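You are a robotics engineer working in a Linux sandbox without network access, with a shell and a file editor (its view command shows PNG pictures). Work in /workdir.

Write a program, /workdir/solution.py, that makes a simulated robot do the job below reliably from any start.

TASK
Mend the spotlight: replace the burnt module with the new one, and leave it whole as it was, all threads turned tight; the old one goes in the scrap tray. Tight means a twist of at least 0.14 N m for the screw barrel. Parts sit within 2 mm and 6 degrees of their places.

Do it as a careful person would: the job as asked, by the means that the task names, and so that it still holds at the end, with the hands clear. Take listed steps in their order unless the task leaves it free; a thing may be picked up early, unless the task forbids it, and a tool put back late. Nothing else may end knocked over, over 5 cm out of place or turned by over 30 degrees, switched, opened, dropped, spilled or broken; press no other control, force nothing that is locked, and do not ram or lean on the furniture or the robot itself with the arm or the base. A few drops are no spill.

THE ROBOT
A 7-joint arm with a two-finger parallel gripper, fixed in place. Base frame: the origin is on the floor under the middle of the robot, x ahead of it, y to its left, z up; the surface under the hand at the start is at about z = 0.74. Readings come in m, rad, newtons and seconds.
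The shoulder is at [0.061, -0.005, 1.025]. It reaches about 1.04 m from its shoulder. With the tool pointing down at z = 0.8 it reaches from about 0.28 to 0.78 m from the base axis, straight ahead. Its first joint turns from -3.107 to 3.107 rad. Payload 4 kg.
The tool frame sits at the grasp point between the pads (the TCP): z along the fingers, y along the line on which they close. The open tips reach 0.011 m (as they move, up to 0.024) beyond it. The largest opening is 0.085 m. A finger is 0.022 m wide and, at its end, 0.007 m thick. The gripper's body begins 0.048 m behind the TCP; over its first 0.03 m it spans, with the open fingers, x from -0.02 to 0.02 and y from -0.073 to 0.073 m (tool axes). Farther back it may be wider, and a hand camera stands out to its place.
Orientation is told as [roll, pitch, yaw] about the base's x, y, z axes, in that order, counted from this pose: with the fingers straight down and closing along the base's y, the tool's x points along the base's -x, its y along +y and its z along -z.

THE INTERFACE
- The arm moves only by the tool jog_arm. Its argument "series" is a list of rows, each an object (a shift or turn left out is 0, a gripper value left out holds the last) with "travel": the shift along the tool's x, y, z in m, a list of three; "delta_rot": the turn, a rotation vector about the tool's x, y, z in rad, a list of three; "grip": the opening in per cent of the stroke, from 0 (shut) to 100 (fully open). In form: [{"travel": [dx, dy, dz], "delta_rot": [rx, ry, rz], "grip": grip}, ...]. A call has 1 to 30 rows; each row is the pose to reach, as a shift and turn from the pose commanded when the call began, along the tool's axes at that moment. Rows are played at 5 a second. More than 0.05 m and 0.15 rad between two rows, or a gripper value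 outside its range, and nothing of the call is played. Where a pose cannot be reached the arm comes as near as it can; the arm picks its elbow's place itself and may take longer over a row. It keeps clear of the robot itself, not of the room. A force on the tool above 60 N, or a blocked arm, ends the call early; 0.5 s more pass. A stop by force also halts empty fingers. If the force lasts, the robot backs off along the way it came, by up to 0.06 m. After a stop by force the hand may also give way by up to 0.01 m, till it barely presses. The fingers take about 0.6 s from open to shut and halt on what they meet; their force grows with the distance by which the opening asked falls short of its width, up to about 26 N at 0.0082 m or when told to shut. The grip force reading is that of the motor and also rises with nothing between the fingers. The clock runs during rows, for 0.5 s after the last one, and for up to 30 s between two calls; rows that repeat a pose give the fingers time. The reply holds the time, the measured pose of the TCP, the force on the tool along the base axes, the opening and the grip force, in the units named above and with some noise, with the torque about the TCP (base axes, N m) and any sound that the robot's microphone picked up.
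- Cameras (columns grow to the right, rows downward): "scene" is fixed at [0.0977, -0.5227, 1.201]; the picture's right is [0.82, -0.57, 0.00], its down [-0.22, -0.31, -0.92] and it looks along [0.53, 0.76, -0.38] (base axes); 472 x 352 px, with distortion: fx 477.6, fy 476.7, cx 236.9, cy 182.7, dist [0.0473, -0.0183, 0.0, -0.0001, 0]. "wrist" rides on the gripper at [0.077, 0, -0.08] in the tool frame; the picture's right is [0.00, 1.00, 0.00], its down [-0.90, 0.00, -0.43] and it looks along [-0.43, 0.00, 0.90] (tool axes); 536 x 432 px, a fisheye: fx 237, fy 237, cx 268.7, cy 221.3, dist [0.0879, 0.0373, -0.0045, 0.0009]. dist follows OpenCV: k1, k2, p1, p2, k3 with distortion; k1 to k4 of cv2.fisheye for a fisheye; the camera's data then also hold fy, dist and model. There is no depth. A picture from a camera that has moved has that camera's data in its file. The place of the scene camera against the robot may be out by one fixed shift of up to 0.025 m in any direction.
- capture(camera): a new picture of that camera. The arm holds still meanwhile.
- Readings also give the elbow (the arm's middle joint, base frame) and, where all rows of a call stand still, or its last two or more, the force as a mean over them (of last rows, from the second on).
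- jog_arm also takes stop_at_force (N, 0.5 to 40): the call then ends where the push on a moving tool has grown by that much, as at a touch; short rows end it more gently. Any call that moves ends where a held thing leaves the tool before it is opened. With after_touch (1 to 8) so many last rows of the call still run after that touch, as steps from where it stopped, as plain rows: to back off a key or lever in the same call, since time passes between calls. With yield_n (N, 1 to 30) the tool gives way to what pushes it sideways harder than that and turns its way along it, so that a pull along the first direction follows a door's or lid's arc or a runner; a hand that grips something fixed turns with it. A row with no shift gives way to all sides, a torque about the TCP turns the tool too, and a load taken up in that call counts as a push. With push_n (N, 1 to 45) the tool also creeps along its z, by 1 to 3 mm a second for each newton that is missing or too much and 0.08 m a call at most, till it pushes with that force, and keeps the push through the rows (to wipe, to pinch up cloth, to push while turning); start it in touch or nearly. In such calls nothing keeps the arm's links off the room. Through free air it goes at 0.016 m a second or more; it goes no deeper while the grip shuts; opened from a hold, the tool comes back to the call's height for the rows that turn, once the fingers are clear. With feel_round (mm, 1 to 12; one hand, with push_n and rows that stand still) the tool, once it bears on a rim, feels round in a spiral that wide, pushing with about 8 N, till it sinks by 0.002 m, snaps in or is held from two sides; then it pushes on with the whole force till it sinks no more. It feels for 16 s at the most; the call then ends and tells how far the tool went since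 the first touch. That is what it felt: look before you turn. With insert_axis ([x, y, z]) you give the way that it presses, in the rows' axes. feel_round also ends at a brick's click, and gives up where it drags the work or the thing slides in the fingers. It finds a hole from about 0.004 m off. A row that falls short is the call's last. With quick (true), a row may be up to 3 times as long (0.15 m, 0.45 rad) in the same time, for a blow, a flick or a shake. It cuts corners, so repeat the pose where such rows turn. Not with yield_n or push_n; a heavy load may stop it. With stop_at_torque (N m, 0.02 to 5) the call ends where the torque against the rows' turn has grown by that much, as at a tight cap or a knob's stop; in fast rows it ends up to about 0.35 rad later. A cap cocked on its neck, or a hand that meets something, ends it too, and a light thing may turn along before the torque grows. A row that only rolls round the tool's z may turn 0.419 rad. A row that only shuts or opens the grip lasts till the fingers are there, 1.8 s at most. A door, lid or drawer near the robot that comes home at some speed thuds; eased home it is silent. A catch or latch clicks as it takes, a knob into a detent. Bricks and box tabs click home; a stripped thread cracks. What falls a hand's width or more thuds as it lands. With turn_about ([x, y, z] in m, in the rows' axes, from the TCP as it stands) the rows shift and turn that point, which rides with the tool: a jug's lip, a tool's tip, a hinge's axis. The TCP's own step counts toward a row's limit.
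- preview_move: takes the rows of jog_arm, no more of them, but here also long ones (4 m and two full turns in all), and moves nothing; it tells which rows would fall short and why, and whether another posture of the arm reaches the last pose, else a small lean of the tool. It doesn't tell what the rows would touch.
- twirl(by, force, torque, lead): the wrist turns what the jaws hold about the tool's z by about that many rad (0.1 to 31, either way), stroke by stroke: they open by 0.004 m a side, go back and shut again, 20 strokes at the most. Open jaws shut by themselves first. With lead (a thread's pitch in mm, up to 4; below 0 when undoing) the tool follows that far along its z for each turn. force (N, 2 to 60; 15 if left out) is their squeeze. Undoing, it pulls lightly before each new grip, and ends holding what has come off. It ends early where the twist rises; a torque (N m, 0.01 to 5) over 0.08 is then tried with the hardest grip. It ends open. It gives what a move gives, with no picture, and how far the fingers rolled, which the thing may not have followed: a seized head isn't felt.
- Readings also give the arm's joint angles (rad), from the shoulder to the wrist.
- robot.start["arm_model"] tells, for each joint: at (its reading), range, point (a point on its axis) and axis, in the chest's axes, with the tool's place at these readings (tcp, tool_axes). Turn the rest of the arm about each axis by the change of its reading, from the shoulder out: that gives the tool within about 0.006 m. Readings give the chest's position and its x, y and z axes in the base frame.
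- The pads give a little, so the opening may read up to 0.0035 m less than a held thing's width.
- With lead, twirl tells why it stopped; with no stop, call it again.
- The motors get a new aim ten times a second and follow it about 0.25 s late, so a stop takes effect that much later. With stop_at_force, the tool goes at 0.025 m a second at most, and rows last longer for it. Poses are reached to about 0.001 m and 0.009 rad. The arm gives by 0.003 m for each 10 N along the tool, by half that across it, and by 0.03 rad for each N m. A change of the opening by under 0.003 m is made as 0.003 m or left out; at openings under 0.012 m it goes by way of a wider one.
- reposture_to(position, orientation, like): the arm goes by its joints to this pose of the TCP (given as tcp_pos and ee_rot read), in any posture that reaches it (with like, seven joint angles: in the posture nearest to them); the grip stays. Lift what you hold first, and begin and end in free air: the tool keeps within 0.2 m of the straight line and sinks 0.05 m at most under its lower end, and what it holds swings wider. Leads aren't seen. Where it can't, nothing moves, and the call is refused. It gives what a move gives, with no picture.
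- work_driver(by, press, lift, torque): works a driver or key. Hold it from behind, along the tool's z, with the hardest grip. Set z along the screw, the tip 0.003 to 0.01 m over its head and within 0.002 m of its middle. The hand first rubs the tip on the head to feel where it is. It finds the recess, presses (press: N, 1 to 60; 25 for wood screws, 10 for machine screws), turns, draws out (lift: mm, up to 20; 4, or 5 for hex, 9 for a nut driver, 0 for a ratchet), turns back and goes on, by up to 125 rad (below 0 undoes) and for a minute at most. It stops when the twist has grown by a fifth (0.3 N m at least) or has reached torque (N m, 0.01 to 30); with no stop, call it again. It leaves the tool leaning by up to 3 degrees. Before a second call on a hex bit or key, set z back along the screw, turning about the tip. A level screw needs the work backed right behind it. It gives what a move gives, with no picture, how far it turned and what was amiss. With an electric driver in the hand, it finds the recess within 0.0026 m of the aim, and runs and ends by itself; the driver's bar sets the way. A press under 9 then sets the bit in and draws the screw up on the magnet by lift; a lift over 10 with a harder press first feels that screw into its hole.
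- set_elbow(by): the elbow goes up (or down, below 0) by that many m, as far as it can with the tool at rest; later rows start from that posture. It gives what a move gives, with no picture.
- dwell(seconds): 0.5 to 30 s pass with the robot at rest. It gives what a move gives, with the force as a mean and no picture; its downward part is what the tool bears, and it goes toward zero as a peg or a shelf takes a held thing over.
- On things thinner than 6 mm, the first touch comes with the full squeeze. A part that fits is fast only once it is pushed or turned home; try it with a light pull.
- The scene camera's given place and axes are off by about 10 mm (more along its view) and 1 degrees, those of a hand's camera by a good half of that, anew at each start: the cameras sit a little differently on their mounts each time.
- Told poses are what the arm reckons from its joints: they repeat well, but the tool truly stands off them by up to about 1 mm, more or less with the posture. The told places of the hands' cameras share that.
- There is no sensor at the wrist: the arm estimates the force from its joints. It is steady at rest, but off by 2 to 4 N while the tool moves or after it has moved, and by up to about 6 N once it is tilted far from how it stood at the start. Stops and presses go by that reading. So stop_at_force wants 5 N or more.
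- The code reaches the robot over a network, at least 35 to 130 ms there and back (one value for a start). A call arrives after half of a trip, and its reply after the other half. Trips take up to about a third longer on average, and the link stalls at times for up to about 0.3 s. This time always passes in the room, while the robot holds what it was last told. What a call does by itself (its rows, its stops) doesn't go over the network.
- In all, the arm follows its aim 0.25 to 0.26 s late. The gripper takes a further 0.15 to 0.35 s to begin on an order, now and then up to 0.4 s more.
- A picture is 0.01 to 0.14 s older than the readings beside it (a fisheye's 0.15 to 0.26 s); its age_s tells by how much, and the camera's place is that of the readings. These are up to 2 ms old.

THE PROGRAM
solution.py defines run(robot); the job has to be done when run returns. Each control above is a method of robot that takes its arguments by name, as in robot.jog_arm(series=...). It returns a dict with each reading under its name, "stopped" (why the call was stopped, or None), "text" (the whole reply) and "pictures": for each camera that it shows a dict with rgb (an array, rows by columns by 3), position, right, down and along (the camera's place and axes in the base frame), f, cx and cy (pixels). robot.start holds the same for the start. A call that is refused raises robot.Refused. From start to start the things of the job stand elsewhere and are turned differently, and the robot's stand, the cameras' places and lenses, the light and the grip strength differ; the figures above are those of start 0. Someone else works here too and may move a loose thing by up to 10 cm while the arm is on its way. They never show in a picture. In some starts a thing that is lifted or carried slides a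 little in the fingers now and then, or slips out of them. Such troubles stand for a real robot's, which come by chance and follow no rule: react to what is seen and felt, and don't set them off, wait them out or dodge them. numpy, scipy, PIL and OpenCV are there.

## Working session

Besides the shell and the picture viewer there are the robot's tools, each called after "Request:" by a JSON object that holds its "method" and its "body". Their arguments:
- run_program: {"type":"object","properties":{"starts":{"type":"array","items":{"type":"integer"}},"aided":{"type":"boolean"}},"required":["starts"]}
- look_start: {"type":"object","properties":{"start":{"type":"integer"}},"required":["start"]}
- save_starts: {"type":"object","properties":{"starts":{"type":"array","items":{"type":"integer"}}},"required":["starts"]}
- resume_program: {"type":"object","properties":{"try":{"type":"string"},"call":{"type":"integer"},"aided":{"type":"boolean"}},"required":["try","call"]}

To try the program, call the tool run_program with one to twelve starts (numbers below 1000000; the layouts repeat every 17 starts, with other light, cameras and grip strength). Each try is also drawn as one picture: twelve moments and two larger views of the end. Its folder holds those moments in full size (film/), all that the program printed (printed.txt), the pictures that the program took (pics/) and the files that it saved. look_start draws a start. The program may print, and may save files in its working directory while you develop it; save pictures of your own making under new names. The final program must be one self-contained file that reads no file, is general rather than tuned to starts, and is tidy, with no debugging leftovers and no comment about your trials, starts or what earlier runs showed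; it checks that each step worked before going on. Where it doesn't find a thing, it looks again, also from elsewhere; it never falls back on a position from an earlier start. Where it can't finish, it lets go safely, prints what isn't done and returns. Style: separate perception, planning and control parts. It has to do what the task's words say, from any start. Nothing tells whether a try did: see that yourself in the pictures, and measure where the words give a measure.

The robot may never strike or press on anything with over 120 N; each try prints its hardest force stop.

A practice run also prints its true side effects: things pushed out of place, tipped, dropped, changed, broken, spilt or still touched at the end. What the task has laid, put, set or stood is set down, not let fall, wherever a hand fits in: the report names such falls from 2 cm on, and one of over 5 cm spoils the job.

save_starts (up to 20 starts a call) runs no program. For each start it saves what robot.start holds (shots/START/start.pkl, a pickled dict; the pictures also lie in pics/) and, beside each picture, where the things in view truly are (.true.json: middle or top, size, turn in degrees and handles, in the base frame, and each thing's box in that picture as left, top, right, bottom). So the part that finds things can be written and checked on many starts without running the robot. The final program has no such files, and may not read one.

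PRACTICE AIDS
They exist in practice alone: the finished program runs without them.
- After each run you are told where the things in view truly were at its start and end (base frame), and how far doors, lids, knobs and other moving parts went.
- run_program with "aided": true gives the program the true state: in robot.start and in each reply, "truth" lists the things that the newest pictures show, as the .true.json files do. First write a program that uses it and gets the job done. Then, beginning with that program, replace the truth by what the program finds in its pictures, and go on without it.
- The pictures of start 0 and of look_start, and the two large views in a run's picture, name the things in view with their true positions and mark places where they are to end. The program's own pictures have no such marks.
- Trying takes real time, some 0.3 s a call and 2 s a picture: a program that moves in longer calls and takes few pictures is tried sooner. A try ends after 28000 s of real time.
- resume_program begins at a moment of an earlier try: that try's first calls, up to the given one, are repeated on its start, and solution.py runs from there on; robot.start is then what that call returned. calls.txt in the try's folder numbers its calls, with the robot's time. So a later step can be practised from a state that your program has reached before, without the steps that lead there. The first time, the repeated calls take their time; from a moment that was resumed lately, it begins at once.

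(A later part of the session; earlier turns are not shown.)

```bash
cd /workdir && cut -c1-230 runs/017_start0/log.txt | head -330
```

```text
   0.0 c0    > survey 
   0.0 c0     > calibrate 
   4.4 c1         . reposture_to  [ 530.3  199.9 1080.6] [-0.002, 0.002, -1.571] F [0.3, -2.1, -1.5] T [0.21, -0.06, 0.19] w 0.0853 0.0   
   5.2 c2         . jog_arm {} [ 530.1  200.  1080.5] [-0.002, 0.002, -1.571] F [0.3, -2.0, -1.6] T [0.24, -0.07, 0.19] w 0.0853 0.1   
   5.2 c2      > look_twice  (0.5300 0.2000) 1.0800
   8.4 c6      = look_twice -> (v0 v1)
   8.4 c6      calibrate True [ -1.2399   4.3342 -11.5162] [ 0.6102 -0.0893 -0.5258]
   8.4 c6     > look_twice  (0.5300 0.2000) 1.0800
  12.2 c10    = look_twice -> (v2 v3)
  12.2 c10    = search_level screw barrel (v2 v3) 0.8620 (0.5300 0.2000) 0.4500 -> 0.91<641.8 131.9 864.8 y-90.0 t0.0>
  12.2 c10    = search_level new module (v2 v3) 0.7610 (0.5300 0.2000) 0.4500 -> 0.99<602.3 330.6 762.2 y-89.9 t0.0>
  12.2 c10    = search_level scrap tray (v2 v3) 0.7700 (0.5300 0.2000) 0.4500 -> 0.91<548.6 -112.7 771.7 y-113.6 t0.0>
  12.2 c10    > look_twice  [0.4818 0.1319] 0.9600
  17.5 c14    = look_twice -> (v4 v5)
  17.5 c14    calibrate True [ -1.2193   4.2916 -11.4409] [ 0.586  -0.1024 -0.537 ]
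  17.5 c14   > move  screw barrel park
  17.5 c14    > pick  screw barrel
  17.5 c14     > take_hold  screw barrel
  17.5 c14      > locate  screw barrel
  17.5 c14       > sight  screw barrel <641.8 131.9 864.8 y-90.0 t0.0>
  20.2 c16        = search_level screw barrel (v6) 0.8648 [0.6418 0.1319 0.8648] 0.0200 (..) -> 0.79<642.2 130.2 864.4 y-90.0 t0.0>
  20.2 c16       = sight -> (<642.2 130.2 864.4 y-90.0 t0.0> v6)
  20.2 c16       = plan_grip  screw barrel <642.2 130.2 864.4 y-90.0 t0.0> -> <642.2 130.2 843.9 y-90.0 t180.0>
  23.3 c19         fit screw barrel (v6 v7) <642.2 130.2 864.4 y-90.0 t0.0> -> 0.77<642.2 130.0 863.2 y-89.9 t0.0>
  23.3 c19      = locate -> <642.2 130.0 863.2 y-89.9 t0.0>
  23.3 c19      = plan_grip  screw barrel <642.2 130.0 863.2 y-89.9 t0.0> -> <642.2 130.0 842.7 y-90.0 t180.0>
  27.5 c21         . jog_arm {'stop_at_force': 8.0} [642.4 130.5 842.2] [0.0, -0.003, -1.571] F [1.4, -1.5, -2.6] T [0.34, 0.3, 0.15] w 0.0721 0.0   
  27.5 c21     = take_hold -> <642.2 130.0 863.2 y-89.9 t0.0>
  27.5 c21     > unscrew  <642.2 130.0 863.2 y-89.9 t0.0>
  32.5 c23         . jog_arm {} [641.7 130.1 842.4] [0.0, 0.0, 1.71] F [0.0, -2.4, -0.9] T [0.37, 0.13, 0.09] w 0.0581 26.2   
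  37.0 c25         . jog_arm {} [642.3 129.8 842.9] [0.003, 0.002, -1.569] F [1.5, -4.9, -2.6] T [0.68, 0.18, 0.06] w 0.0724 0.0   
  42.1 c27         . jog_arm {} [642.2 130.1 842.9] [0.0, -0.005, 1.714] F [1.7, -2.6, -0.9] T [0.42, 0.31, 0.18] w 0.0585 25.1   
  46.7 c29         . jog_arm {} [641.8 129.9 842.7] [0.002, 0.0, -1.569] F [0.9, -3.4, -2.0] T [0.39, 0.08, 0.15] w 0.0724 0.0   
  52.1 c31         . jog_arm {} [642.2 129.9 843.1] [-0.002, -0.003, 1.714] F [1.2, -3.9, -1.7] T [0.52, 0.18, 0.09] w 0.0581 25.7   
  56.6 c33         . jog_arm {} [642.1 130.  842.2] [0.0, 0.0, -1.569] F [2.3, -3.2, -2.7] T [0.48, 0.38, 0.1] w 0.0724 0.1   
  61.7 c35         . jog_arm {} [642.2 130.1 842.9] [0.002, -0.007, 1.712] F [1.3, -2.7, -0.8] T [0.57, 0.16, 0.0] w 0.0585 25.6   
  66.4 c37         . jog_arm {} [642.1 129.9 842.4] [-0.003, 0.005, -1.573] F [1.3, -3.4, -2.3] T [0.45, 0.15, 0.21] w 0.0724 0.0   
  71.4 c39         . jog_arm {} [641.9 130.3 842.6] [-0.003, -0.002, 1.71] F [-0.4, -1.7, -0.3] T [0.27, -0.01, 0.03] w 0.0581 25.9   
  75.7 c41         . jog_arm {} [642.6 129.6 843.2] [0.0, -0.002, -1.574] F [2.7, -2.8, -2.0] T [0.36, 0.33, 0.08] w 0.0724 0.0   
  80.6 c43         . jog_arm {} [642.2 130.4 842.1] [0.005, -0.002, 1.71] F [1.1, -3.7, -2.5] T [0.65, 0.21, 0.21] w 0.0585 25.7   
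  85.0 c45         . jog_arm {} [642.4 129.9 843. ] [0.002, 0.002, -1.573] F [1.5, -2.1, -1.4] T [0.39, 0.25, 0.24] w 0.0724 0.1   
  90.0 c47         . jog_arm {} [642. 130. 843.] [0.002, -0.007, 1.714] F [1.2, -3.2, -1.2] T [0.58, 0.22, 0.1] w 0.0585 26.0   
  94.5 c49         . jog_arm {} [642.3 130.3 843.1] [0.0, 0.0, -1.571] F [1.5, -2.6, -1.6] T [0.38, 0.14, 0.1] w 0.0724 0.1   
  94.5 c49     = unscrew -> <642.2 130.0 867.7 y-89.9 t0.0>
  94.5 c49     > shut_on  screw barrel <642.2 130.0 867.7 y-89.9 t0.0>
  96.2 c50         . jog_arm {} [642.2 130.3 843.1] [-0.002, 0.0, -1.571] F [1.5, -3.1, -1.0] T [0.48, 0.26, 0.15] w 0.0585 25.6   
  96.2 c51      = find_in_hand  p8 screw barrel <-0.3 -0.0 -24.6 y-0.0 t179.9> -> (0.85<-0.3 -0.2 -23.2 y-0.0 t179.9> True)
  98.3 c53     = find_in_hand  p9 screw barrel <-0.3 -0.2 -23.2 y-0.0 t179.9> -> (0.92<-0.2 -0.2 -23.3 y-0.0 t179.9> False)
  98.3 c53     > body_came_along  v9 0.0120
  98.3 c53        fit spotlight body (v9) <642.2 130.0 804.7 y-90.0 t0.0> -> 0.00<642.2 130.0 804.7 y-90.0 t0.0>
  98.3 c53        fit spotlight body (v9) <642.2 130.0 816.7 y-90.0 t0.0> -> 0.00<642.2 130.0 816.7 y-90.0 t0.0>
  98.3 c53     = body_came_along -> False
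 100.1 c55     = find_in_hand  p10 screw barrel <-0.3 -0.2 -23.2 y-0.0 t179.9> -> (0.94<-0.2 -0.2 -23.2 y-0.0 t179.8> False)
 100.1 c55    > park 
 100.1 c55     = plan_setting  screw barrel <-0.3 -0.2 -23.2 y-0.0 t179.9> <497.2 105.0 807.2 y-90.0 t0.0> [0.     0.1745 0.3491 0.5236 0.6981 0.8727 1.0472 1.2217 1.3963 1.5708 1.7453 1.9199 2.0944 2.2689 2.4435 2.618  2.7925 2.9
 6.1087] -> <497.2 105.0 807.2 y-90.0 t0.0>
 102.7 c57     = find_in_hand  p11 screw barrel <-0.3 -0.2 -23.2 y-0.0 t179.9> -> (0.95<-0.2 -0.2 -23.2 y-0.0 t179.8> False)
 102.7 c57     > line_up  <497.2 105.0 807.2 y-90.0 t0.0> 0.0120
 106.5 c60      = find_in_hand  p12 screw barrel <-0.3 -0.2 -23.2 y-0.0 t179.9> -> (0.93<-0.2 -0.2 -23.2 y-0.0 t179.8> False)
 106.5 c60     = line_up -> v12
 106.5 c60     > lower  <497.2 105.0 807.2 y-90.0 t0.0>
 108.1 c61         . jog_arm {'stop_at_force': 8.0} [496.9 105.5 791.9] [-0.002, -0.002, -1.571] F [0.5, -2.8, -1.9] T [0.48, 0.15, 0.12] w 0.0585 26.0   
 110.7 c62         . jog_arm {'stop_at_force': 6.0} [497.7 105.2 782.6] [-0.002, 0.0, -1.571] F [0.4, -1.7, -1.8] T [0.39, 0.25, 0.11] w 0.0585 25.9  stopped in row 10: the force on the tool changed by as much  
 110.7 c63      = find_in_hand  p13 screw barrel <-0.3 -0.2 -23.2 y-0.0 t179.9> -> (0.93<-0.3 -0.2 -23.2 y-0.0 t179.8> False)
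 110.7 c63     = lower -> -0.0014
 110.7 c63     > let_go 
 112.1 c64         . jog_arm {} [497.7 105.3 782.6] [-0.002, 0.0, -1.571] F [0.7, -1.6, -1.9] T [0.38, 0.22, 0.1] w 0.0724 0.0   
 113.8 c65     = let_go -> <497.6 104.9 805.8 y-90.0 t0.1>
 113.8 c65     > confirm  screw barrel <497.6 104.9 805.8 y-90.0 t0.1> 0.0050
 113.8 c66      = search_level screw barrel (v14) 0.8058 [0.4976 0.1049 0.8058] 0.0080 (..) -> 0.95<497.7 105.3 805.7 y-90.0 t0.0>
 113.8 c66     = confirm -> v14
 113.8 c66   > move  frosted lens park
 113.8 c66    > pick  frosted lens
 113.8 c66     > take_hold  frosted lens
 113.8 c66      > locate  frosted lens
 113.8 c66       > sight  frosted lens <642.2 130.0 859.2 y-90.0 t0.0>
 117.8 c69        = search_level frosted lens (v15) 0.8592 [0.6422 0.13   0.8592] 0.0200 (..) -> 0.97<641.9 130.1 859.0 y-90.0 t0.0>
 117.8 c69       = sight -> (<641.9 130.1 859.0 y-90.0 t0.0> v15)
 117.8 c69       = plan_grip  frosted lens <641.9 130.1 859.0 y-90.0 t0.0> -> <641.9 130.1 873.1 y-90.0 t180.0>
 120.9 c72         fit frosted lens (v15 v16) <641.9 130.1 859.0 y-90.0 t0.0> -> 0.86<641.9 130.0 858.3 y-90.0 t0.0>
 120.9 c72      = locate -> <641.9 130.0 858.3 y-90.0 t0.0>
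 120.9 c72      = plan_grip  frosted lens <641.9 130.0 858.3 y-90.0 t0.0> -> <641.9 130.0 872.4 y-90.0 t180.0>
 123.8 c74         . jog_arm {'stop_at_force': 8.0} [642.4 129.5 872.6] [-0.002, -0.002, -1.571] F [1.2, -3.2, -1.2] T [0.5, 0.14, 0.09] w 0.0612 0.0   
 123.8 c74     = take_hold -> <641.9 130.0 858.3 y-90.0 t0.0>
 123.8 c74     > shut_on  frosted lens <641.9 130.0 858.3 y-90.0 t0.0>
 125.5 c75         . jog_arm {} [641.8 129.7 872.7] [0.002, 0.005, -1.571] F [1.2, -4.2, -1.7] T [0.6, 0.04, 0.18] w 0.0469 25.5   
 125.5 c76      = find_in_hand  p17 frosted lens <0.3 0.0 14.4 y-0.0 t179.7> -> (0.82<0.3 -0.1 14.5 y-0.0 t179.7> False)
 128.5 c79     = find_in_hand  p18 frosted lens <0.3 -0.1 14.5 y-0.0 t179.7> -> (0.92<0.3 -0.1 14.6 y-0.0 t179.7> False)
 128.5 c79    > park 
 128.5 c79     = plan_setting  frosted lens <0.3 -0.1 14.5 y-0.0 t179.7> <526.9 225.0 753.8 y-90.0 t0.0> [0.     0.1745 0.3491 0.5236 0.6981 0.8727 1.0472 1.2217 1.3963 1.5708 1.7453 1.9199 2.0944 2.2689 2.4435 2.618  2.7925 2.967
 6.1087] -> <526.9 225.0 753.8 y-90.0 t0.0>
 130.7 c81     = find_in_hand  p19 frosted lens <0.3 -0.1 14.5 y-0.0 t179.7> -> (0.91<0.3 -0.1 14.6 y-0.0 t179.6> False)
 130.7 c81     > line_up  <526.9 225.0 753.8 y-90.0 t0.0> 0.0120
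 134.4 c84      = find_in_hand  p20 frosted lens <0.3 -0.1 14.5 y-0.0 t179.7> -> (0.94<0.3 -0.1 14.6 y-0.0 t179.6> False)
 134.4 c84     = line_up -> v20
 134.4 c84     > lower  <526.9 225.0 753.8 y-90.0 t0.0>
 138.0 c85         . jog_arm {'stop_at_force': 6.0} [527.4 224.9 767.6] [0.002, 0.005, -1.571] F [0.7, -2.8, -0.7] T [0.45, 0.09, 0.16] w 0.0469 25.3  stopped in row 14: the force on the tool changed by as much  
 138.0 c86      = find_in_hand  p21 frosted lens <0.3 -0.1 14.5 y-0.0 t179.7> -> (0.97<0.3 -0.1 14.6 y-0.0 t179.6> False)
 138.0 c86     = lower -> -0.0007
 138.0 c86     > let_go 
 139.4 c87         . jog_arm {} [527.4 224.9 767.6] [0.002, 0.005, -1.571] F [1.0, -2.7, -1.0] T [0.45, 0.11, 0.15] w 0.0615 0.1   
 140.6 c88     = let_go -> <527.3 225.3 753.1 y-90.0 t0.1>
 140.6 c88     > confirm  frosted lens <527.3 225.3 753.1 y-90.0 t0.1> 0.0050
 140.6 c89      = search_level frosted lens (v22) 0.7531 [0.5273 0.2253 0.7531] 0.0080 (..) -> 1.00<527.3 225.4 753.1 y-90.0 t0.0>
 140.6 c89     = confirm -> v22
 140.6 c89   > move  reflector cup park
 140.6 c89    > pick  reflector cup
 140.6 c89     > take_hold  reflector cup
 140.6 c89      > locate  reflector cup
 140.6 c89       > sight  reflector cup <641.9 130.0 849.8 y-90.0 t0.0>
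 145.0 c92        = search_level reflector cup (v23) 0.8498 [0.6419 0.13   0.8498] 0.0200 (..) -> 0.95<641.9 130.0 849.5 y-90.0 t0.0>
 145.0 c92       = sight -> (<641.9 130.0 849.5 y-90.0 t0.0> v23)
 145.0 c92       = plan_grip  reflector cup <641.9 130.0 849.5 y-90.0 t0.0> -> <641.9 130.0 859.3 y-90.0 t180.0>
 148.1 c95         fit reflector cup (v23 v24) <641.9 130.0 849.5 y-90.0 t0.0> -> 0.95<641.9 129.9 848.4 y-90.0 t0.0>
 148.1 c95      = locate -> <641.9 129.9 848.4 y-90.0 t0.0>
 148.1 c95      = plan_grip  reflector cup <641.9 129.9 848.4 y-90.0 t0.0> -> <641.9 129.9 858.2 y-90.0 t180.0>
 151.1 c97         . jog_arm {'stop_at_force': 8.0} [642.3 129.6 857.8] [-0.004, 0.0, -1.571] F [-0.3, -3.5, -0.4] T [0.52, 0.07, 0.23] w 0.0615 0.1   
 151.1 c97     = take_hold -> <641.9 129.9 848.4 y-90.0 t0.0>
 151.1 c97     > shut_on  reflector cup <641.9 129.9 848.4 y-90.0 t0.0>
 153.1 c98         . jog_arm {} [642.4 129.6 858.3] [-0.004, 0.0, -1.571] F [-0.4, -3.5, -0.4] T [0.52, 0.05, 0.23] w 0.0459 25.8   
 153.1 c99      = find_in_hand  p25 reflector cup <0.4 -0.0 10.0 y-0.0 t179.9> -> (0.90<0.3 -0.1 9.5 y0.0 t179.9> False)
 156.1 c102    = find_in_hand  p26 reflector cup <0.3 -0.1 9.5 y0.0 t179.9> -> (0.88<0.4 -0.1 9.4 y0.0 t179.8> False)
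 156.1 c102   > park 
 156.1 c102    = plan_setting  reflector cup <0.3 -0.1 9.5 y0.0 t179.9> <421.9 194.9 771.3 y-90.0 t0.0> [0.     0.1745 0.3491 0.5236 0.6981 0.8727 1.0472 1.2217 1.3963 1.5708 1.7453 1.9199 2.0944 2.2689 2.4435 2.618  2.7925 2.9671
 6.1087] -> <421.9 194.9 771.3 y-90.0 t0.0>
 158.9 c104    = find_in_hand  p27 reflector cup <0.3 -0.1 9.5 y0.0 t179.9> -> (0.88<0.4 -0.1 9.4 y0.0 t179.8> False)
 158.9 c104    > line_up  <421.9 194.9 771.3 y-90.0 t0.0> 0.0120
 162.5 c107     = find_in_hand  p28 reflector cup <0.3 -0.1 9.5 y0.0 t179.9> -> (0.88<0.4 -0.1 9.4 y0.0 t179.8> False)
 162.5 c107    = line_up -> v28
 162.5 c107    > lower  <421.9 194.9 771.3 y-90.0 t0.0>
 166.5 c108        . jog_arm {'stop_at_force': 6.0} [422.5 194.7 780.2] [-0.002, 0.0, -1.571] F [1.2, -1.5, 0.3] T [0.25, 0.25, 0.18] w 0.0459 25.5  stopped in row 16: the force on the tool changed by as much  
 166.5 c109     = find_in_hand  p29 reflector cup <0.3 -0.1 9.5 y0.0 t179.9> -> (0.87<0.3 -0.0 9.4 y0.0 t179.9> False)
 166.5 c109    = lower -> -0.0006
 166.5 c109    > let_go 
 168.1 c110        . jog_arm {} [422.5 194.7 780.2] [-0.002, 0.002, -1.571] F [1.4, -1.6, -0.3] T [0.28, 0.23, 0.19] w 0.0598 0.1   
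 169.3 c111    = let_go -> <422.4 195.0 770.7 y-90.0 t0.1>
 169.3 c111    > confirm  reflector cup <422.4 195.0 770.7 y-90.0 t0.1> 0.0050
 169.3 c112     = search_level reflector cup (v30) 0.7707 [0.4224 0.195  0.7707] 0.0080 (..) -> 0.99<422.5 194.9 770.8 y-90.0 t0.0>
 169.3 c112    = confirm -> v30
 169.3 c112  > move  module clamp park
 169.3 c112   > pick  module clamp
 169.3 c112    > take_hold  module clamp
 169.3 c112     > locate  module clamp
 169.3 c112      > sight  module clamp <641.9 129.9 825.3 y-90.0 t0.0>
 174.2 c115       = search_level module clamp (v31) 0.8253 [0.6419 0.1299 0.8253] 0.0200 (..) -> 0.95<641.9 130.0 825.2 y-89.2 t0.0>
 174.2 c115      = sight -> (<641.9 130.0 825.2 y-89.2 t0.0> v31)
 174.2 c115      = plan_grip  module clamp <641.9 130.0 825.2 y-89.2 t0.0> -> <641.9 130.0 841.4 y-89.2 t180.0>
 177.3 c118        fit module clamp (v31 v32) <641.9 130.0 825.2 y-89.2 t0.0> -> 0.94<641.9 130.0 824.9 y-89.3 t0.0>
 177.3 c118     = locate -> <641.9 130.0 824.9 y-89.3 t0.0>
 177.3 c118     = plan_grip  module clamp <641.9 130.0 824.9 y-89.3 t0.0> -> <641.9 130.0 841.2 y-89.3 t180.0>
 179.9 c120        . jog_arm {'stop_at_force': 8.0} [641.8 130.  841.2] [-0.002, -0.002, -1.564] F [0.9, -3.8, -0.3] T [0.54, 0.14, 0.09] w 0.0439 0.1   
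 179.9 c120    = take_hold -> <641.9 130.0 824.9 y-89.3 t0.0>
 179.9 c120    > shut_on  module clamp <641.9 130.0 824.9 y-89.3 t0.0>
 181.7 c121        . jog_arm {} [642.  129.9 841.6] [-0.002, -0.002, -1.566] F [0.7, -3.9, -0.3] T [0.52, 0.23, 0.09] w 0.0299 25.9   
 181.7 c122     = find_in_hand  p33 module clamp <0.2 -0.0 16.6 y-0.0 t179.9> -> (0.92<0.1 -0.2 16.5 y-0.2 t179.9> False)
 181.7 c122    > unsnap 
 184.7 c124        . jog_arm {} [642.2 130.2 841.6] [0.0, -0.002, -1.513] F [2.3, -3.3, -1.5] T [0.43, 0.2, -0.06] w 0.0299 25.7 HEARD pop  
 187.5 c127    = find_in_hand  p34 module clamp <0.1 -0.2 16.5 y-0.2 t179.9> -> (0.95<0.1 -0.2 16.6 y-0.3 t180.0> False)
 187.5 c127    > body_came_along  v34 0.0120
 187.5 c127       fit spotlight body (v34) <641.9 130.0 803.6 y-89.3 t0.0> -> 0.74<642.3 129.8 804.0 y-88.6 t0.0>
 187.5 c127       fit spotlight body (v34) <641.9 130.0 815.6 y-89.3 t0.0> -> 0.73<642.1 131.8 808.7 y-88.9 t0.0>
 187.5 c127    = body_came_along -> False
 188.9 c129    = find_in_hand  p35 module clamp <0.1 -0.2 16.5 y-0.2 t179.9> -> (0.90<0.1 -0.2 16.6 y-0.2 t180.0> False)
 188.9 c129   > park 
 188.9 c129    = plan_setting  module clamp <0.1 -0.2 16.5 y-0.2 t179.9> <421.9 15.0 749.1 y-90.0 t0.0> [0.     0.1745 0.3491 0.5236 0.6981 0.8727 1.0472 1.2217 1.3963 1.5708 1.7453 1.9199 2.0944 2.2689 2.4435 2.618  2.7925 2.9671
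 6.1087] -> <421.9 15.0 749.1 y-90.0 t0.0>
 192.3 c131    = find_in_hand  p36 module clamp <0.1 -0.2 16.5 y-0.2 t179.9> -> (0.93<0.1 -0.2 16.6 y-0.2 t180.0> False)
 192.3 c131    > line_up  <421.9 15.0 749.1 y-90.0 t0.0> 0.0120
 195.9 c134     = find_in_hand  p37 module clamp <0.1 -0.2 16.5 y-0.2 t179.9> -> (0.95<0.1 -0.2 16.6 y-0.2 t180.0> False)
 195.9 c134    = line_up -> v37
 195.9 c134    > lower  <421.9 15.0 749.1 y-90.0 t0.0>
 199.4 c135        . jog_arm {'stop_at_force': 6.0} [422.2  14.7 765.5] [0.005, 0.0, -1.578] F [0.8, -3.9, -1.1] T [0.7, 0.15, 0.15] w 0.0299 26.0  stopped in row 13: the force on the tool changed by as much  
 199.4 c136     = find_in_hand  p38 module clamp <0.1 -0.2 16.5 y-0.2 t179.9> -> (0.96<0.1 -0.2 16.6 y-0.2 t180.0> False)
 199.4 c136    = lower -> -0.0002
 199.4 c136    > let_go 
 200.8 c137        . jog_arm {} [422.2  14.7 765.5] [0.005, 0.0, -1.578] F [1.0, -3.9, -1.5] T [0.7, 0.15, 0.15] w 0.0445 0.1   
 202.0 c138    = let_go -> <422.1 14.8 749.0 y-90.2 t0.3>
 202.0 c138    > confirm  module clamp <422.1 14.8 749.0 y-90.2 t0.3> 0.0050
 202.0 c139     = search_level module clamp (v39) 0.7490 [0.4221 0.0148 0.749 ] 0.0080 (..) -> 1.00<422.0 14.7 748.9 y-90.0 t0.0>
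 202.0 c139    = confirm -> v39
 202.0 c139  > move  burnt module scrap
 202.0 c139   > pick  burnt module
 202.0 c139    > take_hold  burnt module
 202.0 c139     > locate  burnt module
 202.0 c139      > sight  burnt module <641.9 130.0 816.1 y-89.3 t0.0>
 206.7 c142       = search_level burnt module (v40) 0.8161 [0.6419 0.13   0.8161] 0.0200 (..) -> 0.82<642.5 129.7 816.0 y-88.5 t0.0>
 206.7 c142      = sight -> (<642.5 129.7 816.0 y-88.5 t0.0> v40)
 206.7 c142      = plan_grip  burnt module <642.5 129.7 816.0 y-88.5 t0.0> -> <642.5 129.7 833.8 y-88.5 t180.0>
 209.8 c145        fit burnt module (v40 v41) <642.5 129.7 816.0 y-88.5 t0.0> -> 0.82<642.5 129.6 815.4 y-88.6 t0.0>
 209.8 c145     = locate -> <642.5 129.6 815.4 y-88.6 t0.0>
 209.8 c145     = plan_grip  burnt module <642.5 129.6 815.4 y-88.6 t0.0> -> <642.5 129.6 833.3 y-88.6 t180.0>
 212.4 c147        . jog_arm {'stop_at_force': 8.0} [642.6 129.6 833. ] [-0.005, -0.002, -1.547] F [0.5, -4.7, 0.3] T [0.7, 0.06, 0.08] w 0.0415 0.1   
 212.4 c147    = take_hold -> <642.5 129.6 815.4 y-88.6 t0.0>
 212.4 c147    > shut_on  burnt module <642.5 129.6 815.4 y-88.6 t0.0>
 214.1 c148        . jog_arm {} [642.8 129.1 833.2] [0.0, 0.005, -1.537] F [2.3, -2.8, 0.2] T [0.36, 0.29, 0.13] w 0.0279 26.0   
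 214.1 c149     = find_in_hand  p42 burnt module <0.5 -0.0 17.8 y-0.0 t179.8> -> (0.71<0.2 -0.1 17.6 y-0.0 t179.7> False)
 217.3 c152    = find_in_hand  p43 burnt module <0.2 -0.1 17.6 y-0.0 t179.7> -> (0.70<-0.0 -0.2 17.5 y0.1 t179.7> False)
 217.3 c152   > scrap 
 217.3 c152    > locate_tray 
 217.3 c152     > sight  scrap tray <548.6 -112.7 771.7 y-113.6 t0.0>
 221.0 c154      = find_in_hand  p44 burnt module <0.2 -0.1 17.6 y-0.0 t179.7> -> (0.76<0.1 -0.1 20.0 y0.0 t179.7> True)
 221.0 c154      = search_level scrap tray (v44) 0.7717 [ 0.5486 -0.1127  0.7717] 0.0200 (..) -> 1.00<547.9 -115.3 771.7 y-113.6 t0.0>
 221.0 c154     = sight -> (<547.9 -115.3 771.7 y-113.6 t0.0> v44)
 221.0 c154    = locate_tray -> <547.9 -115.3 771.7 y-113.6 t0.0>
 221.0 c154    = plan_scrapping  <0.1 -0.1 20.0 y0.0 t179.7> -> <547.9 -115.3 747.9 y-90.0 t0.0>
 221.0 c154    > line_up  <547.9 -115.3 747.9 y-90.0 t0.0> 0.0450
 224.5 c157     = find_in_hand  p45 burnt module <0.1 -0.1 20.0 y0.0 t179.7> -> (0.80<0.0 -0.1 20.1 y-0.1 t179.7> False)
 224.5 c157    = line_up -> v45
 224.5 c157      fit scrap tray (v45) <547.9 -115.3 771.7 y-113.6 t0.0> -> 1.00<547.9 -115.9 771.9 y-113.6 t0.0>
 224.5 c157    > lower  <547.9 -115.3 747.9 y-90.0 t0.0>
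 226.9 c158        . jog_arm {'stop_at_force': 8.0} [ 547.9 -114.8  775.1] [0.002, 0.007, -1.569] F [1.3, -1.2, -1.1] T [0.35, 0.25, 0.18] w 0.0279 25.7   
 229.5 c159        . jog_arm {'stop_at_force': 6.0} [ 548.4 -115.6  767.7] [0.002, 0.007, -1.569] F [-0.2, -2.8, -0.7] T [0.57, 0.12, 0.16] w 0.0279 26.1  stopped in row 10: the force on the tool changed by as much  
 229.5 c160     = find_in_hand  p46 burnt module <0.1 -0.1 20.0 y0.0 t179.7> -> (0.94<0.0 -0.1 20.2 y-0.1 t179.7> False)
 229.5 c160    = lower -> -0.0003
 229.5 c160    > let_go 
 230.9 c161        . jog_arm {} [ 548.6 -115.6  767.7] [0.002, 0.007, -1.569] F [0.4, -2.7, -1.6] T [0.58, 0.14, 0.18] w 0.0422 0.1   
 232.1 c162    = let_go -> <548.3 -115.4 747.7 y-89.9 t0.2>
 232.1 c162    > check_scrapped 
 232.1 c162     > locate_tray 
 232.1 c162      > sight  scrap tray <547.9 -115.3 771.7 y-113.6 t0.0>
 235.4 c165       = search_level scrap tray (v47) 0.7717 [ 0.5479 -0.1153  0.7717] 0.0200 (..) -> 1.00<547.7 -115.6 771.8 y-113.6 t0.0>
 235.4 c165      = sight -> (<547.7 -115.6 771.8 y-113.6 t0.0> v47)
 235.4 c165     = locate_tray -> <547.7 -115.6 771.8 y-113.6 t0.0>
 235.4 c166     = search_level burnt module (v48) 0.7479 [ 0.5477 -0.1156  0.7718] 0.0600 -> 0.95<548.1 -115.4 745.9 y-89.7 t0.0>
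 235.4 c166  > move  new module install
 235.4 c166   > pick  new module
 235.4 c166    > take_hold  new module
 235.4 c166     > locate  new module
 235.4 c166      > sight  new module <602.3 330.6 762.2 y-89.9 t0.0>
 240.4 c168       = search_level new module (v49) 0.7622 [0.6023 0.3306 0.7622] 0.0200 (..) -> 1.00<602.2 330.1 762.0 y-89.7 t0.0>
 240.4 c168      = sight -> (<602.2 330.1 762.0 y-89.7 t0.0> v49)
 240.4 c168      = plan_grip  new module <602.2 330.1 762.0 y-89.7 t0.0> -> <602.2 330.1 779.9 y-89.7 t180.0>
 243.9 c171        fit new module (v49 v50) <602.2 330.1 762.0 y-89.7 t0.0> -> 1.00<602.2 330.0 760.8 y-89.9 t0.0>
 243.9 c171     = locate -> <602.2 330.0 760.8 y-89.9 t0.0>
 243.9 c171     = plan_grip  new module <602.2 330.0 760.8 y-89.9 t0.0> -> <602.2 330.0 778.7 y-89.9 t180.0>
 246.5 c173        . jog_arm {'stop_at_force': 8.0} [602.5 329.9 777.7] [-0.002, -0.002, -1.571] F [1.2, -2.2, -0.8] T [0.42, 0.19, 0.14] w 0.0422 0.1   
 246.5 c173    = take_hold -> <602.2 330.0 760.8 y-89.9 t0.0>
 246.5 c173    > shut_on  new module <602.2 330.0 760.8 y-89.9 t0.0>
 248.4 c174        . jog_arm {} [602.5 329.9 778.2] [-0.002, -0.002, -1.569] F [1.2, -2.3, -0.7] T [0.45, 0.19, 0.16] w 0.0279 25.4   
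 248.4 c175     = find_in_hand  p51 new module <0.3 -0.0 17.4 y-0.0 t179.9> -> (0.94<0.1 -0.1 17.4 y0.0 t179.9> False)
 251.8 c178    = find_in_hand  p52 new module <0.1 -0.1 17.4 y0.0 t179.9> -> (0.90<-0.1 -0.1 17.4 y0.1 t179.9> False)
 251.8 c178   > install 
 251.8 c178    > locate_seat  new module
 251.8 c178     > sight  spotlight body <642.5 129.6 803.4 y-88.6 t0.0>
 255.0 c180      = find_in_hand  p53 new module <0.1 -0.1 17.4 y0.0 t179.9> -> (0.96<-0.0 -0.1 17.4 y0.1 t180.0> False)
 255.0 c180      = search_level spotlight body (v53) 0.8034 [0.6425 0.1296 0.8034] 0.0200 (..) -> 0.93<642.2 129.8 803.5 y-88.9 t0.0>
 255.0 c180     = sight -> (<642.2 129.8 803.5 y-88.9 t0.0> v53)
 255.0 c180    = locate_seat -> <642.2 129.8 815.9 y-88.9 t0.0>
 255.0 c180    = plan_setting  new module <0.1 -0.1 17.4 y0.0 t179.9> <642.2 129.8 815.9 y-88.9 t0.0> (0.0000 3.1416) -> <642.2 129.8 815.9 y-88.9 t0.0>
 255.0 c180    > line_up  <642.2 129.8 815.9 y-88.9 t0.0> 0.0160
 258.1 c183     = find_in_hand  p54 new module <0.1 -0.1 17.4 y0.0 t179.9> -> (0.94<-0.0 -0.1 17.4 y0.1 t180.0> False)
 258.1 c183    = line_up -> v54
 258.1 c183    > lower  <642.2 129.8 815.9 y-88.9 t0.0> 0.0040
 261.7 c184        . jog_arm {'stop_at_force': 6.0} [642.9 130.1 833.3] [0.002, -0.002, -1.55] F [0.4, -3.2, 3.6] T [0.38, 0.36, 0.03] w 0.0279 25.7   
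 261.7 c185     = find_in_hand  p55 new module <0.1 -0.1 17.4 y0.0 t179.9> -> (0.87<0.0 -0.1 17.4 y0.2 t180.0> False)
 261.7 c185    = lower -> -0.0000
 261.7 c185    > let_go 
 263.5 c186        . jog_arm {} [642.8 130.1 833.3] [0.002, -0.002, -1.55] F [2.0, -2.8, -1.4] T [0.39, 0.28, 0.05] w 0.0415 0.2   
 264.8 c187    = let_go -> <642.8 130.2 815.9 y-88.8 t0.1>
 264.8 c187    > confirm  new module <642.2 129.8 815.9 y-88.9 t0.0> 0.0020
 264.8 c188     = search_level new module (v56) 0.8159 [0.6422 0.1298 0.8159] 0.0080 (..) -> 0.83<642.6 130.1 815.9 y-88.7 t0.0>
 264.8 c188    = confirm -> v56
 264.8 c188  > move  module clamp install
 264.8 c188   > pick  module clamp
 264.8 c188    > take_hold  module clamp
 264.8 c188     > locate  module clamp
 264.8 c188      > sight  module clamp <422.0 14.7 748.9 y-90.0 t0.0>
 269.4 c191       = search_level module clamp (v57) 0.7489 [0.422  0.0147 0.7489] 0.0200 (..) -> 1.00<422.0 14.6 748.8 y-90.0 t0.0>
 269.4 c191      = sight -> (<422.0 14.6 748.8 y-90.0 t0.0> v57)
 269.4 c191      = plan_grip  module clamp <422.0 14.6 748.8 y-90.0 t0.0> -> <422.0 14.6 765.2 y-90.0 t180.0>
 272.9 c194        fit module clamp (v57 v58) <422.0 14.6 748.8 y-90.0 t0.0> -> 1.00<422.0 14.6 748.3 y-90.0 t0.0>
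 272.9 c194     = locate -> <422.0 14.6 748.3 y-90.0 t0.0>
 272.9 c194     = plan_grip  module clamp <422.0 14.6 748.3 y-90.0 t0.0> -> <422.0 14.6 765.2 y-90.0 t180.0>
 275.5 c196        . jog_arm {'stop_at_force': 8.0} [422.5  14.2 765. ] [-0.002, 0.0, -1.569] F [0.9, -4.3, -0.8] T [0.67, 0.05, 0.12] w 0.0449 0.0   
 275.5 c196    = take_hold -> <422.0 14.6 748.3 y-90.0 t0.0>
 275.5 c196    > shut_on  module clamp <422.0 14.6 748.3 y-90.0 t0.0>
 277.4 c197        . jog_arm {} [422.6  14.1 765.1] [-0.002, 0.0, -1.569] F [0.7, -4.3, -0.9] T [0.67, 0.03, 0.12] w 0.0299 25.7   
 277.4 c198     = find_in_hand  p59 module clamp <0.6 -0.0 16.9 y-0.0 t180.0> -> (0.98<0.5 -0.1 16.6 y-0.2 t180.0> False)
 281.0 c201    = find_in_hand  p60 module clamp <0.5 -0.1 16.6 y-0.2 t180.0> -> (0.94<0.5 -0.2 16.6 y-0.1 t179.9> False)
 281.0 c201   > install 
 281.0 c201    > locate_seat  module clamp
 281.0 c201     > sight  spotlight body <642.2 129.8 803.4 y-88.9 t0.0>
 284.0 c203      = find_in_hand  p61 module clamp <0.5 -0.1 16.6 y-0.2 t180.0> -> (0.93<0.4 -0.1 16.6 y-0.2 t179.9> False)
 284.0 c203      = search_level spotlight body (v61) 0.8034 [0.6422 0.1298 0.8034] 0.0200 (..) -> 0.88<642.1 129.8 803.5 y-88.9 t0.0>
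 284.0 c203     = sight -> (<642.1 129.8 803.5 y-88.9 t0.0> v61)
 284.0 c203    = locate_seat -> <642.1 129.8 824.9 y-88.9 t0.0>
 284.0 c203    = plan_setting  module clamp <0.5 -0.1 16.6 y-0.2 t180.0> <642.1 129.8 824.9 y-88.9 t0.0> (0.0000 3.1416) -> <642.1 129.8 824.9 y-88.9 t0.0>
 284.0 c203    > line_up  <642.1 129.8 824.9 y-88.9 t0.0> 0.0130
 287.1 c206     = find_in_hand  p62 module clamp <0.5 -0.1 16.6 y-0.2 t180.0> -> (0.89<0.4 -0.2 16.6 y-0.1 t179.9> False)
 287.1 c206    = line_up -> v62
 287.1 c206    > lower  <642.1 129.8 824.9 y-88.9 t0.0> 0.0040
 290.6 c207        . jog_arm {'stop_at_force': 6.0} [642.8 129.2 842.4] [-0.004, 0.002, -1.551] F [1.2, -4.3, 1.6] T [0.6, 0.14, 0.14] w 0.0299 26.0  stopped in row 13: the force on the tool changed by as much  
 290.6 c208     = find_in_hand  p63 module clamp <0.5 -0.1 16.6 y-0.2 t180.0> -> (0.87<0.5 -0.1 16.5 y-0.1 t179.9> False)
 290.6 c208    = lower -> 0.0009
 290.6 c208    > snap_home  <642.1 129.8 824.9 y-88.9 t0.0>
 292.8 c209        . jog_arm {} [642.4 129.3 841.2] [0.0, 0.003, -1.553] F [-5.7, -5.9, 18.5] T [0.61, 0.5, 0.07] w 0.0299 25.5 HEARD snap  
 294.0 c211     = find_in_hand  p64 module clamp <0.5 -0.1 16.6 y-0.2 t180.0> -> (0.94<0.4 -0.1 16.5 y-0.3 t179.9> False)
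 294.0 c211    > let_go 
 295.4 c212        . jog_arm {} [642.3 129.4 841.2] [-0.002, 0.002, -1.553] F [1.7, -4.1, 0.3] T [0.64, 0.27, 0.08] w 0.0445 0.1   
 296.6 c213    = let_go -> <642.1 129.9 824.6 y-88.9 t0.1>
 296.6 c213    > confirm  module clamp <642.1 129.8 824.9 y-88.9 t0.0> 0.0020
 296.6 c214     = search_level module clamp (v65) 0.8249 [0.6421 0.1298 0.8249] 0.0080 (..) -> 0.95<642.4 129.7 824.8 y-89.1 t0.0>
 296.6 c214    = confirm -> v65
 296.6 c214  > move  reflector cup install
 296.6 c214   > pick  reflector cup
 296.6 c214    > take_hold  reflector cup
 296.6 c214     > locate  reflector cup
 296.6 c214      > sight  reflector cup <422.5 194.9 770.8 y-90.0 t0.0>
 299.5 c216       = search_level reflector cup (v66) 0.7708 [0.4225 0.1949 0.7708] 0.0200 (..) -> 1.00<422.6 195.3 770.8 y-90.0 t0.0>
 299.5 c216      = sight -> (<422.6 195.3 770.8 y-90.0 t0.0> v66)
 299.5 c216      = plan_grip  reflector cup <422.6 195.3 770.8 y-90.0 t0.0> -> <422.6 195.3 780.6 y-90.0 t180.0>
 303.0 c219        fit reflector cup (v66 v67) <422.6 195.3 770.8 y-90.0 t0.0> -> 0.97<422.6 195.3 771.3 y-90.0 t0.0>
 303.0 c219     = locate -> <422.6 195.3 771.3 y-90.0 t0.0>
 303.0 c219     = plan_grip  reflector cup <422.6 195.3 771.3 y-90.0 t0.0> -> <422.6 195.3 781.0 y-90.0 t180.0>
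 306.0 c221        . jog_arm {'stop_at_force': 8.0} [422.4 195.3 780.9] [0.002, 0.002, -1.572] F [1.3, -3.4, -2.4] T [0.6, 0.3, 0.18] w 0.0605 0.1   
 306.0 c221    = take_hold -> <422.6 195.3 771.3 y-90.0 t0.0>
 306.0 c221    > shut_on  reflector cup <422.6 195.3 771.3 y-90.0 t0.0>
 307.8 c222        . jog_arm {} [422.5 195.2 781.2] [0.002, 0.002, -1.572] F [1.4, -3.4, -2.5] T [0.61, 0.29, 0.18] w 0.0459 25.3   
 307.8 c223     = find_in_hand  p68 reflector cup <0.2 0.0 9.9 y-0.0 t179.9> -> (0.87<0.1 -0.0 9.8 y-0.0 t179.9> False)
 311.4 c226    = find_in_hand  p69 reflector cup <0.1 -0.0 9.8 y-0.0 t179.9> -> (0.84<0.1 -0.1 9.9 y-0.0 t180.0> False)
 311.4 c226   > install 
 311.4 c226    > locate_seat  reflector cup
 311.4 c226     > sight  module clamp <642.1 129.8 824.9 y-88.9 t0.0>
 314.6 c228      = find_in_hand  p70 reflector cup <0.1 -0.0 9.8 y-0.0 t179.9> -> (0.92<0.1 -0.1 9.8 y-0.0 t180.0> False)
 314.6 c228      = search_level module clamp (v70) 0.8249 [0.6421 0.1298 0.8249] 0.0200 (..) -> 0.94<642.0 130.0 825.1 y-88.9 t0.0>
 314.6 c228     = sight -> (<642.0 130.0 825.1 y-88.9 t0.0> v70)
 314.6 c228    = locate_seat -> <642.0 130.0 848.9 y-88.9 t0.0>
 314.6 c228    = plan_setting  reflector cup <0.1 -0.0 9.8 y-0.0 t179.9> <642.0 130.0 848.9 y-88.9 t0.0> [0.     0.1745 0.3491 0.5236 0.6981 0.8727 1.0472 1.2217 1.3963 1.5708 1.7453 1.9199 2.0944 2.2689 2.4435 2.618  2.7925 2.967
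 6.1087] -> <642.0 130.0 848.9 y-88.9 t0.0>
 314.6 c228    > line_up  <642.0 130.0 848.9 y-88.9 t0.0> 0.0140
```

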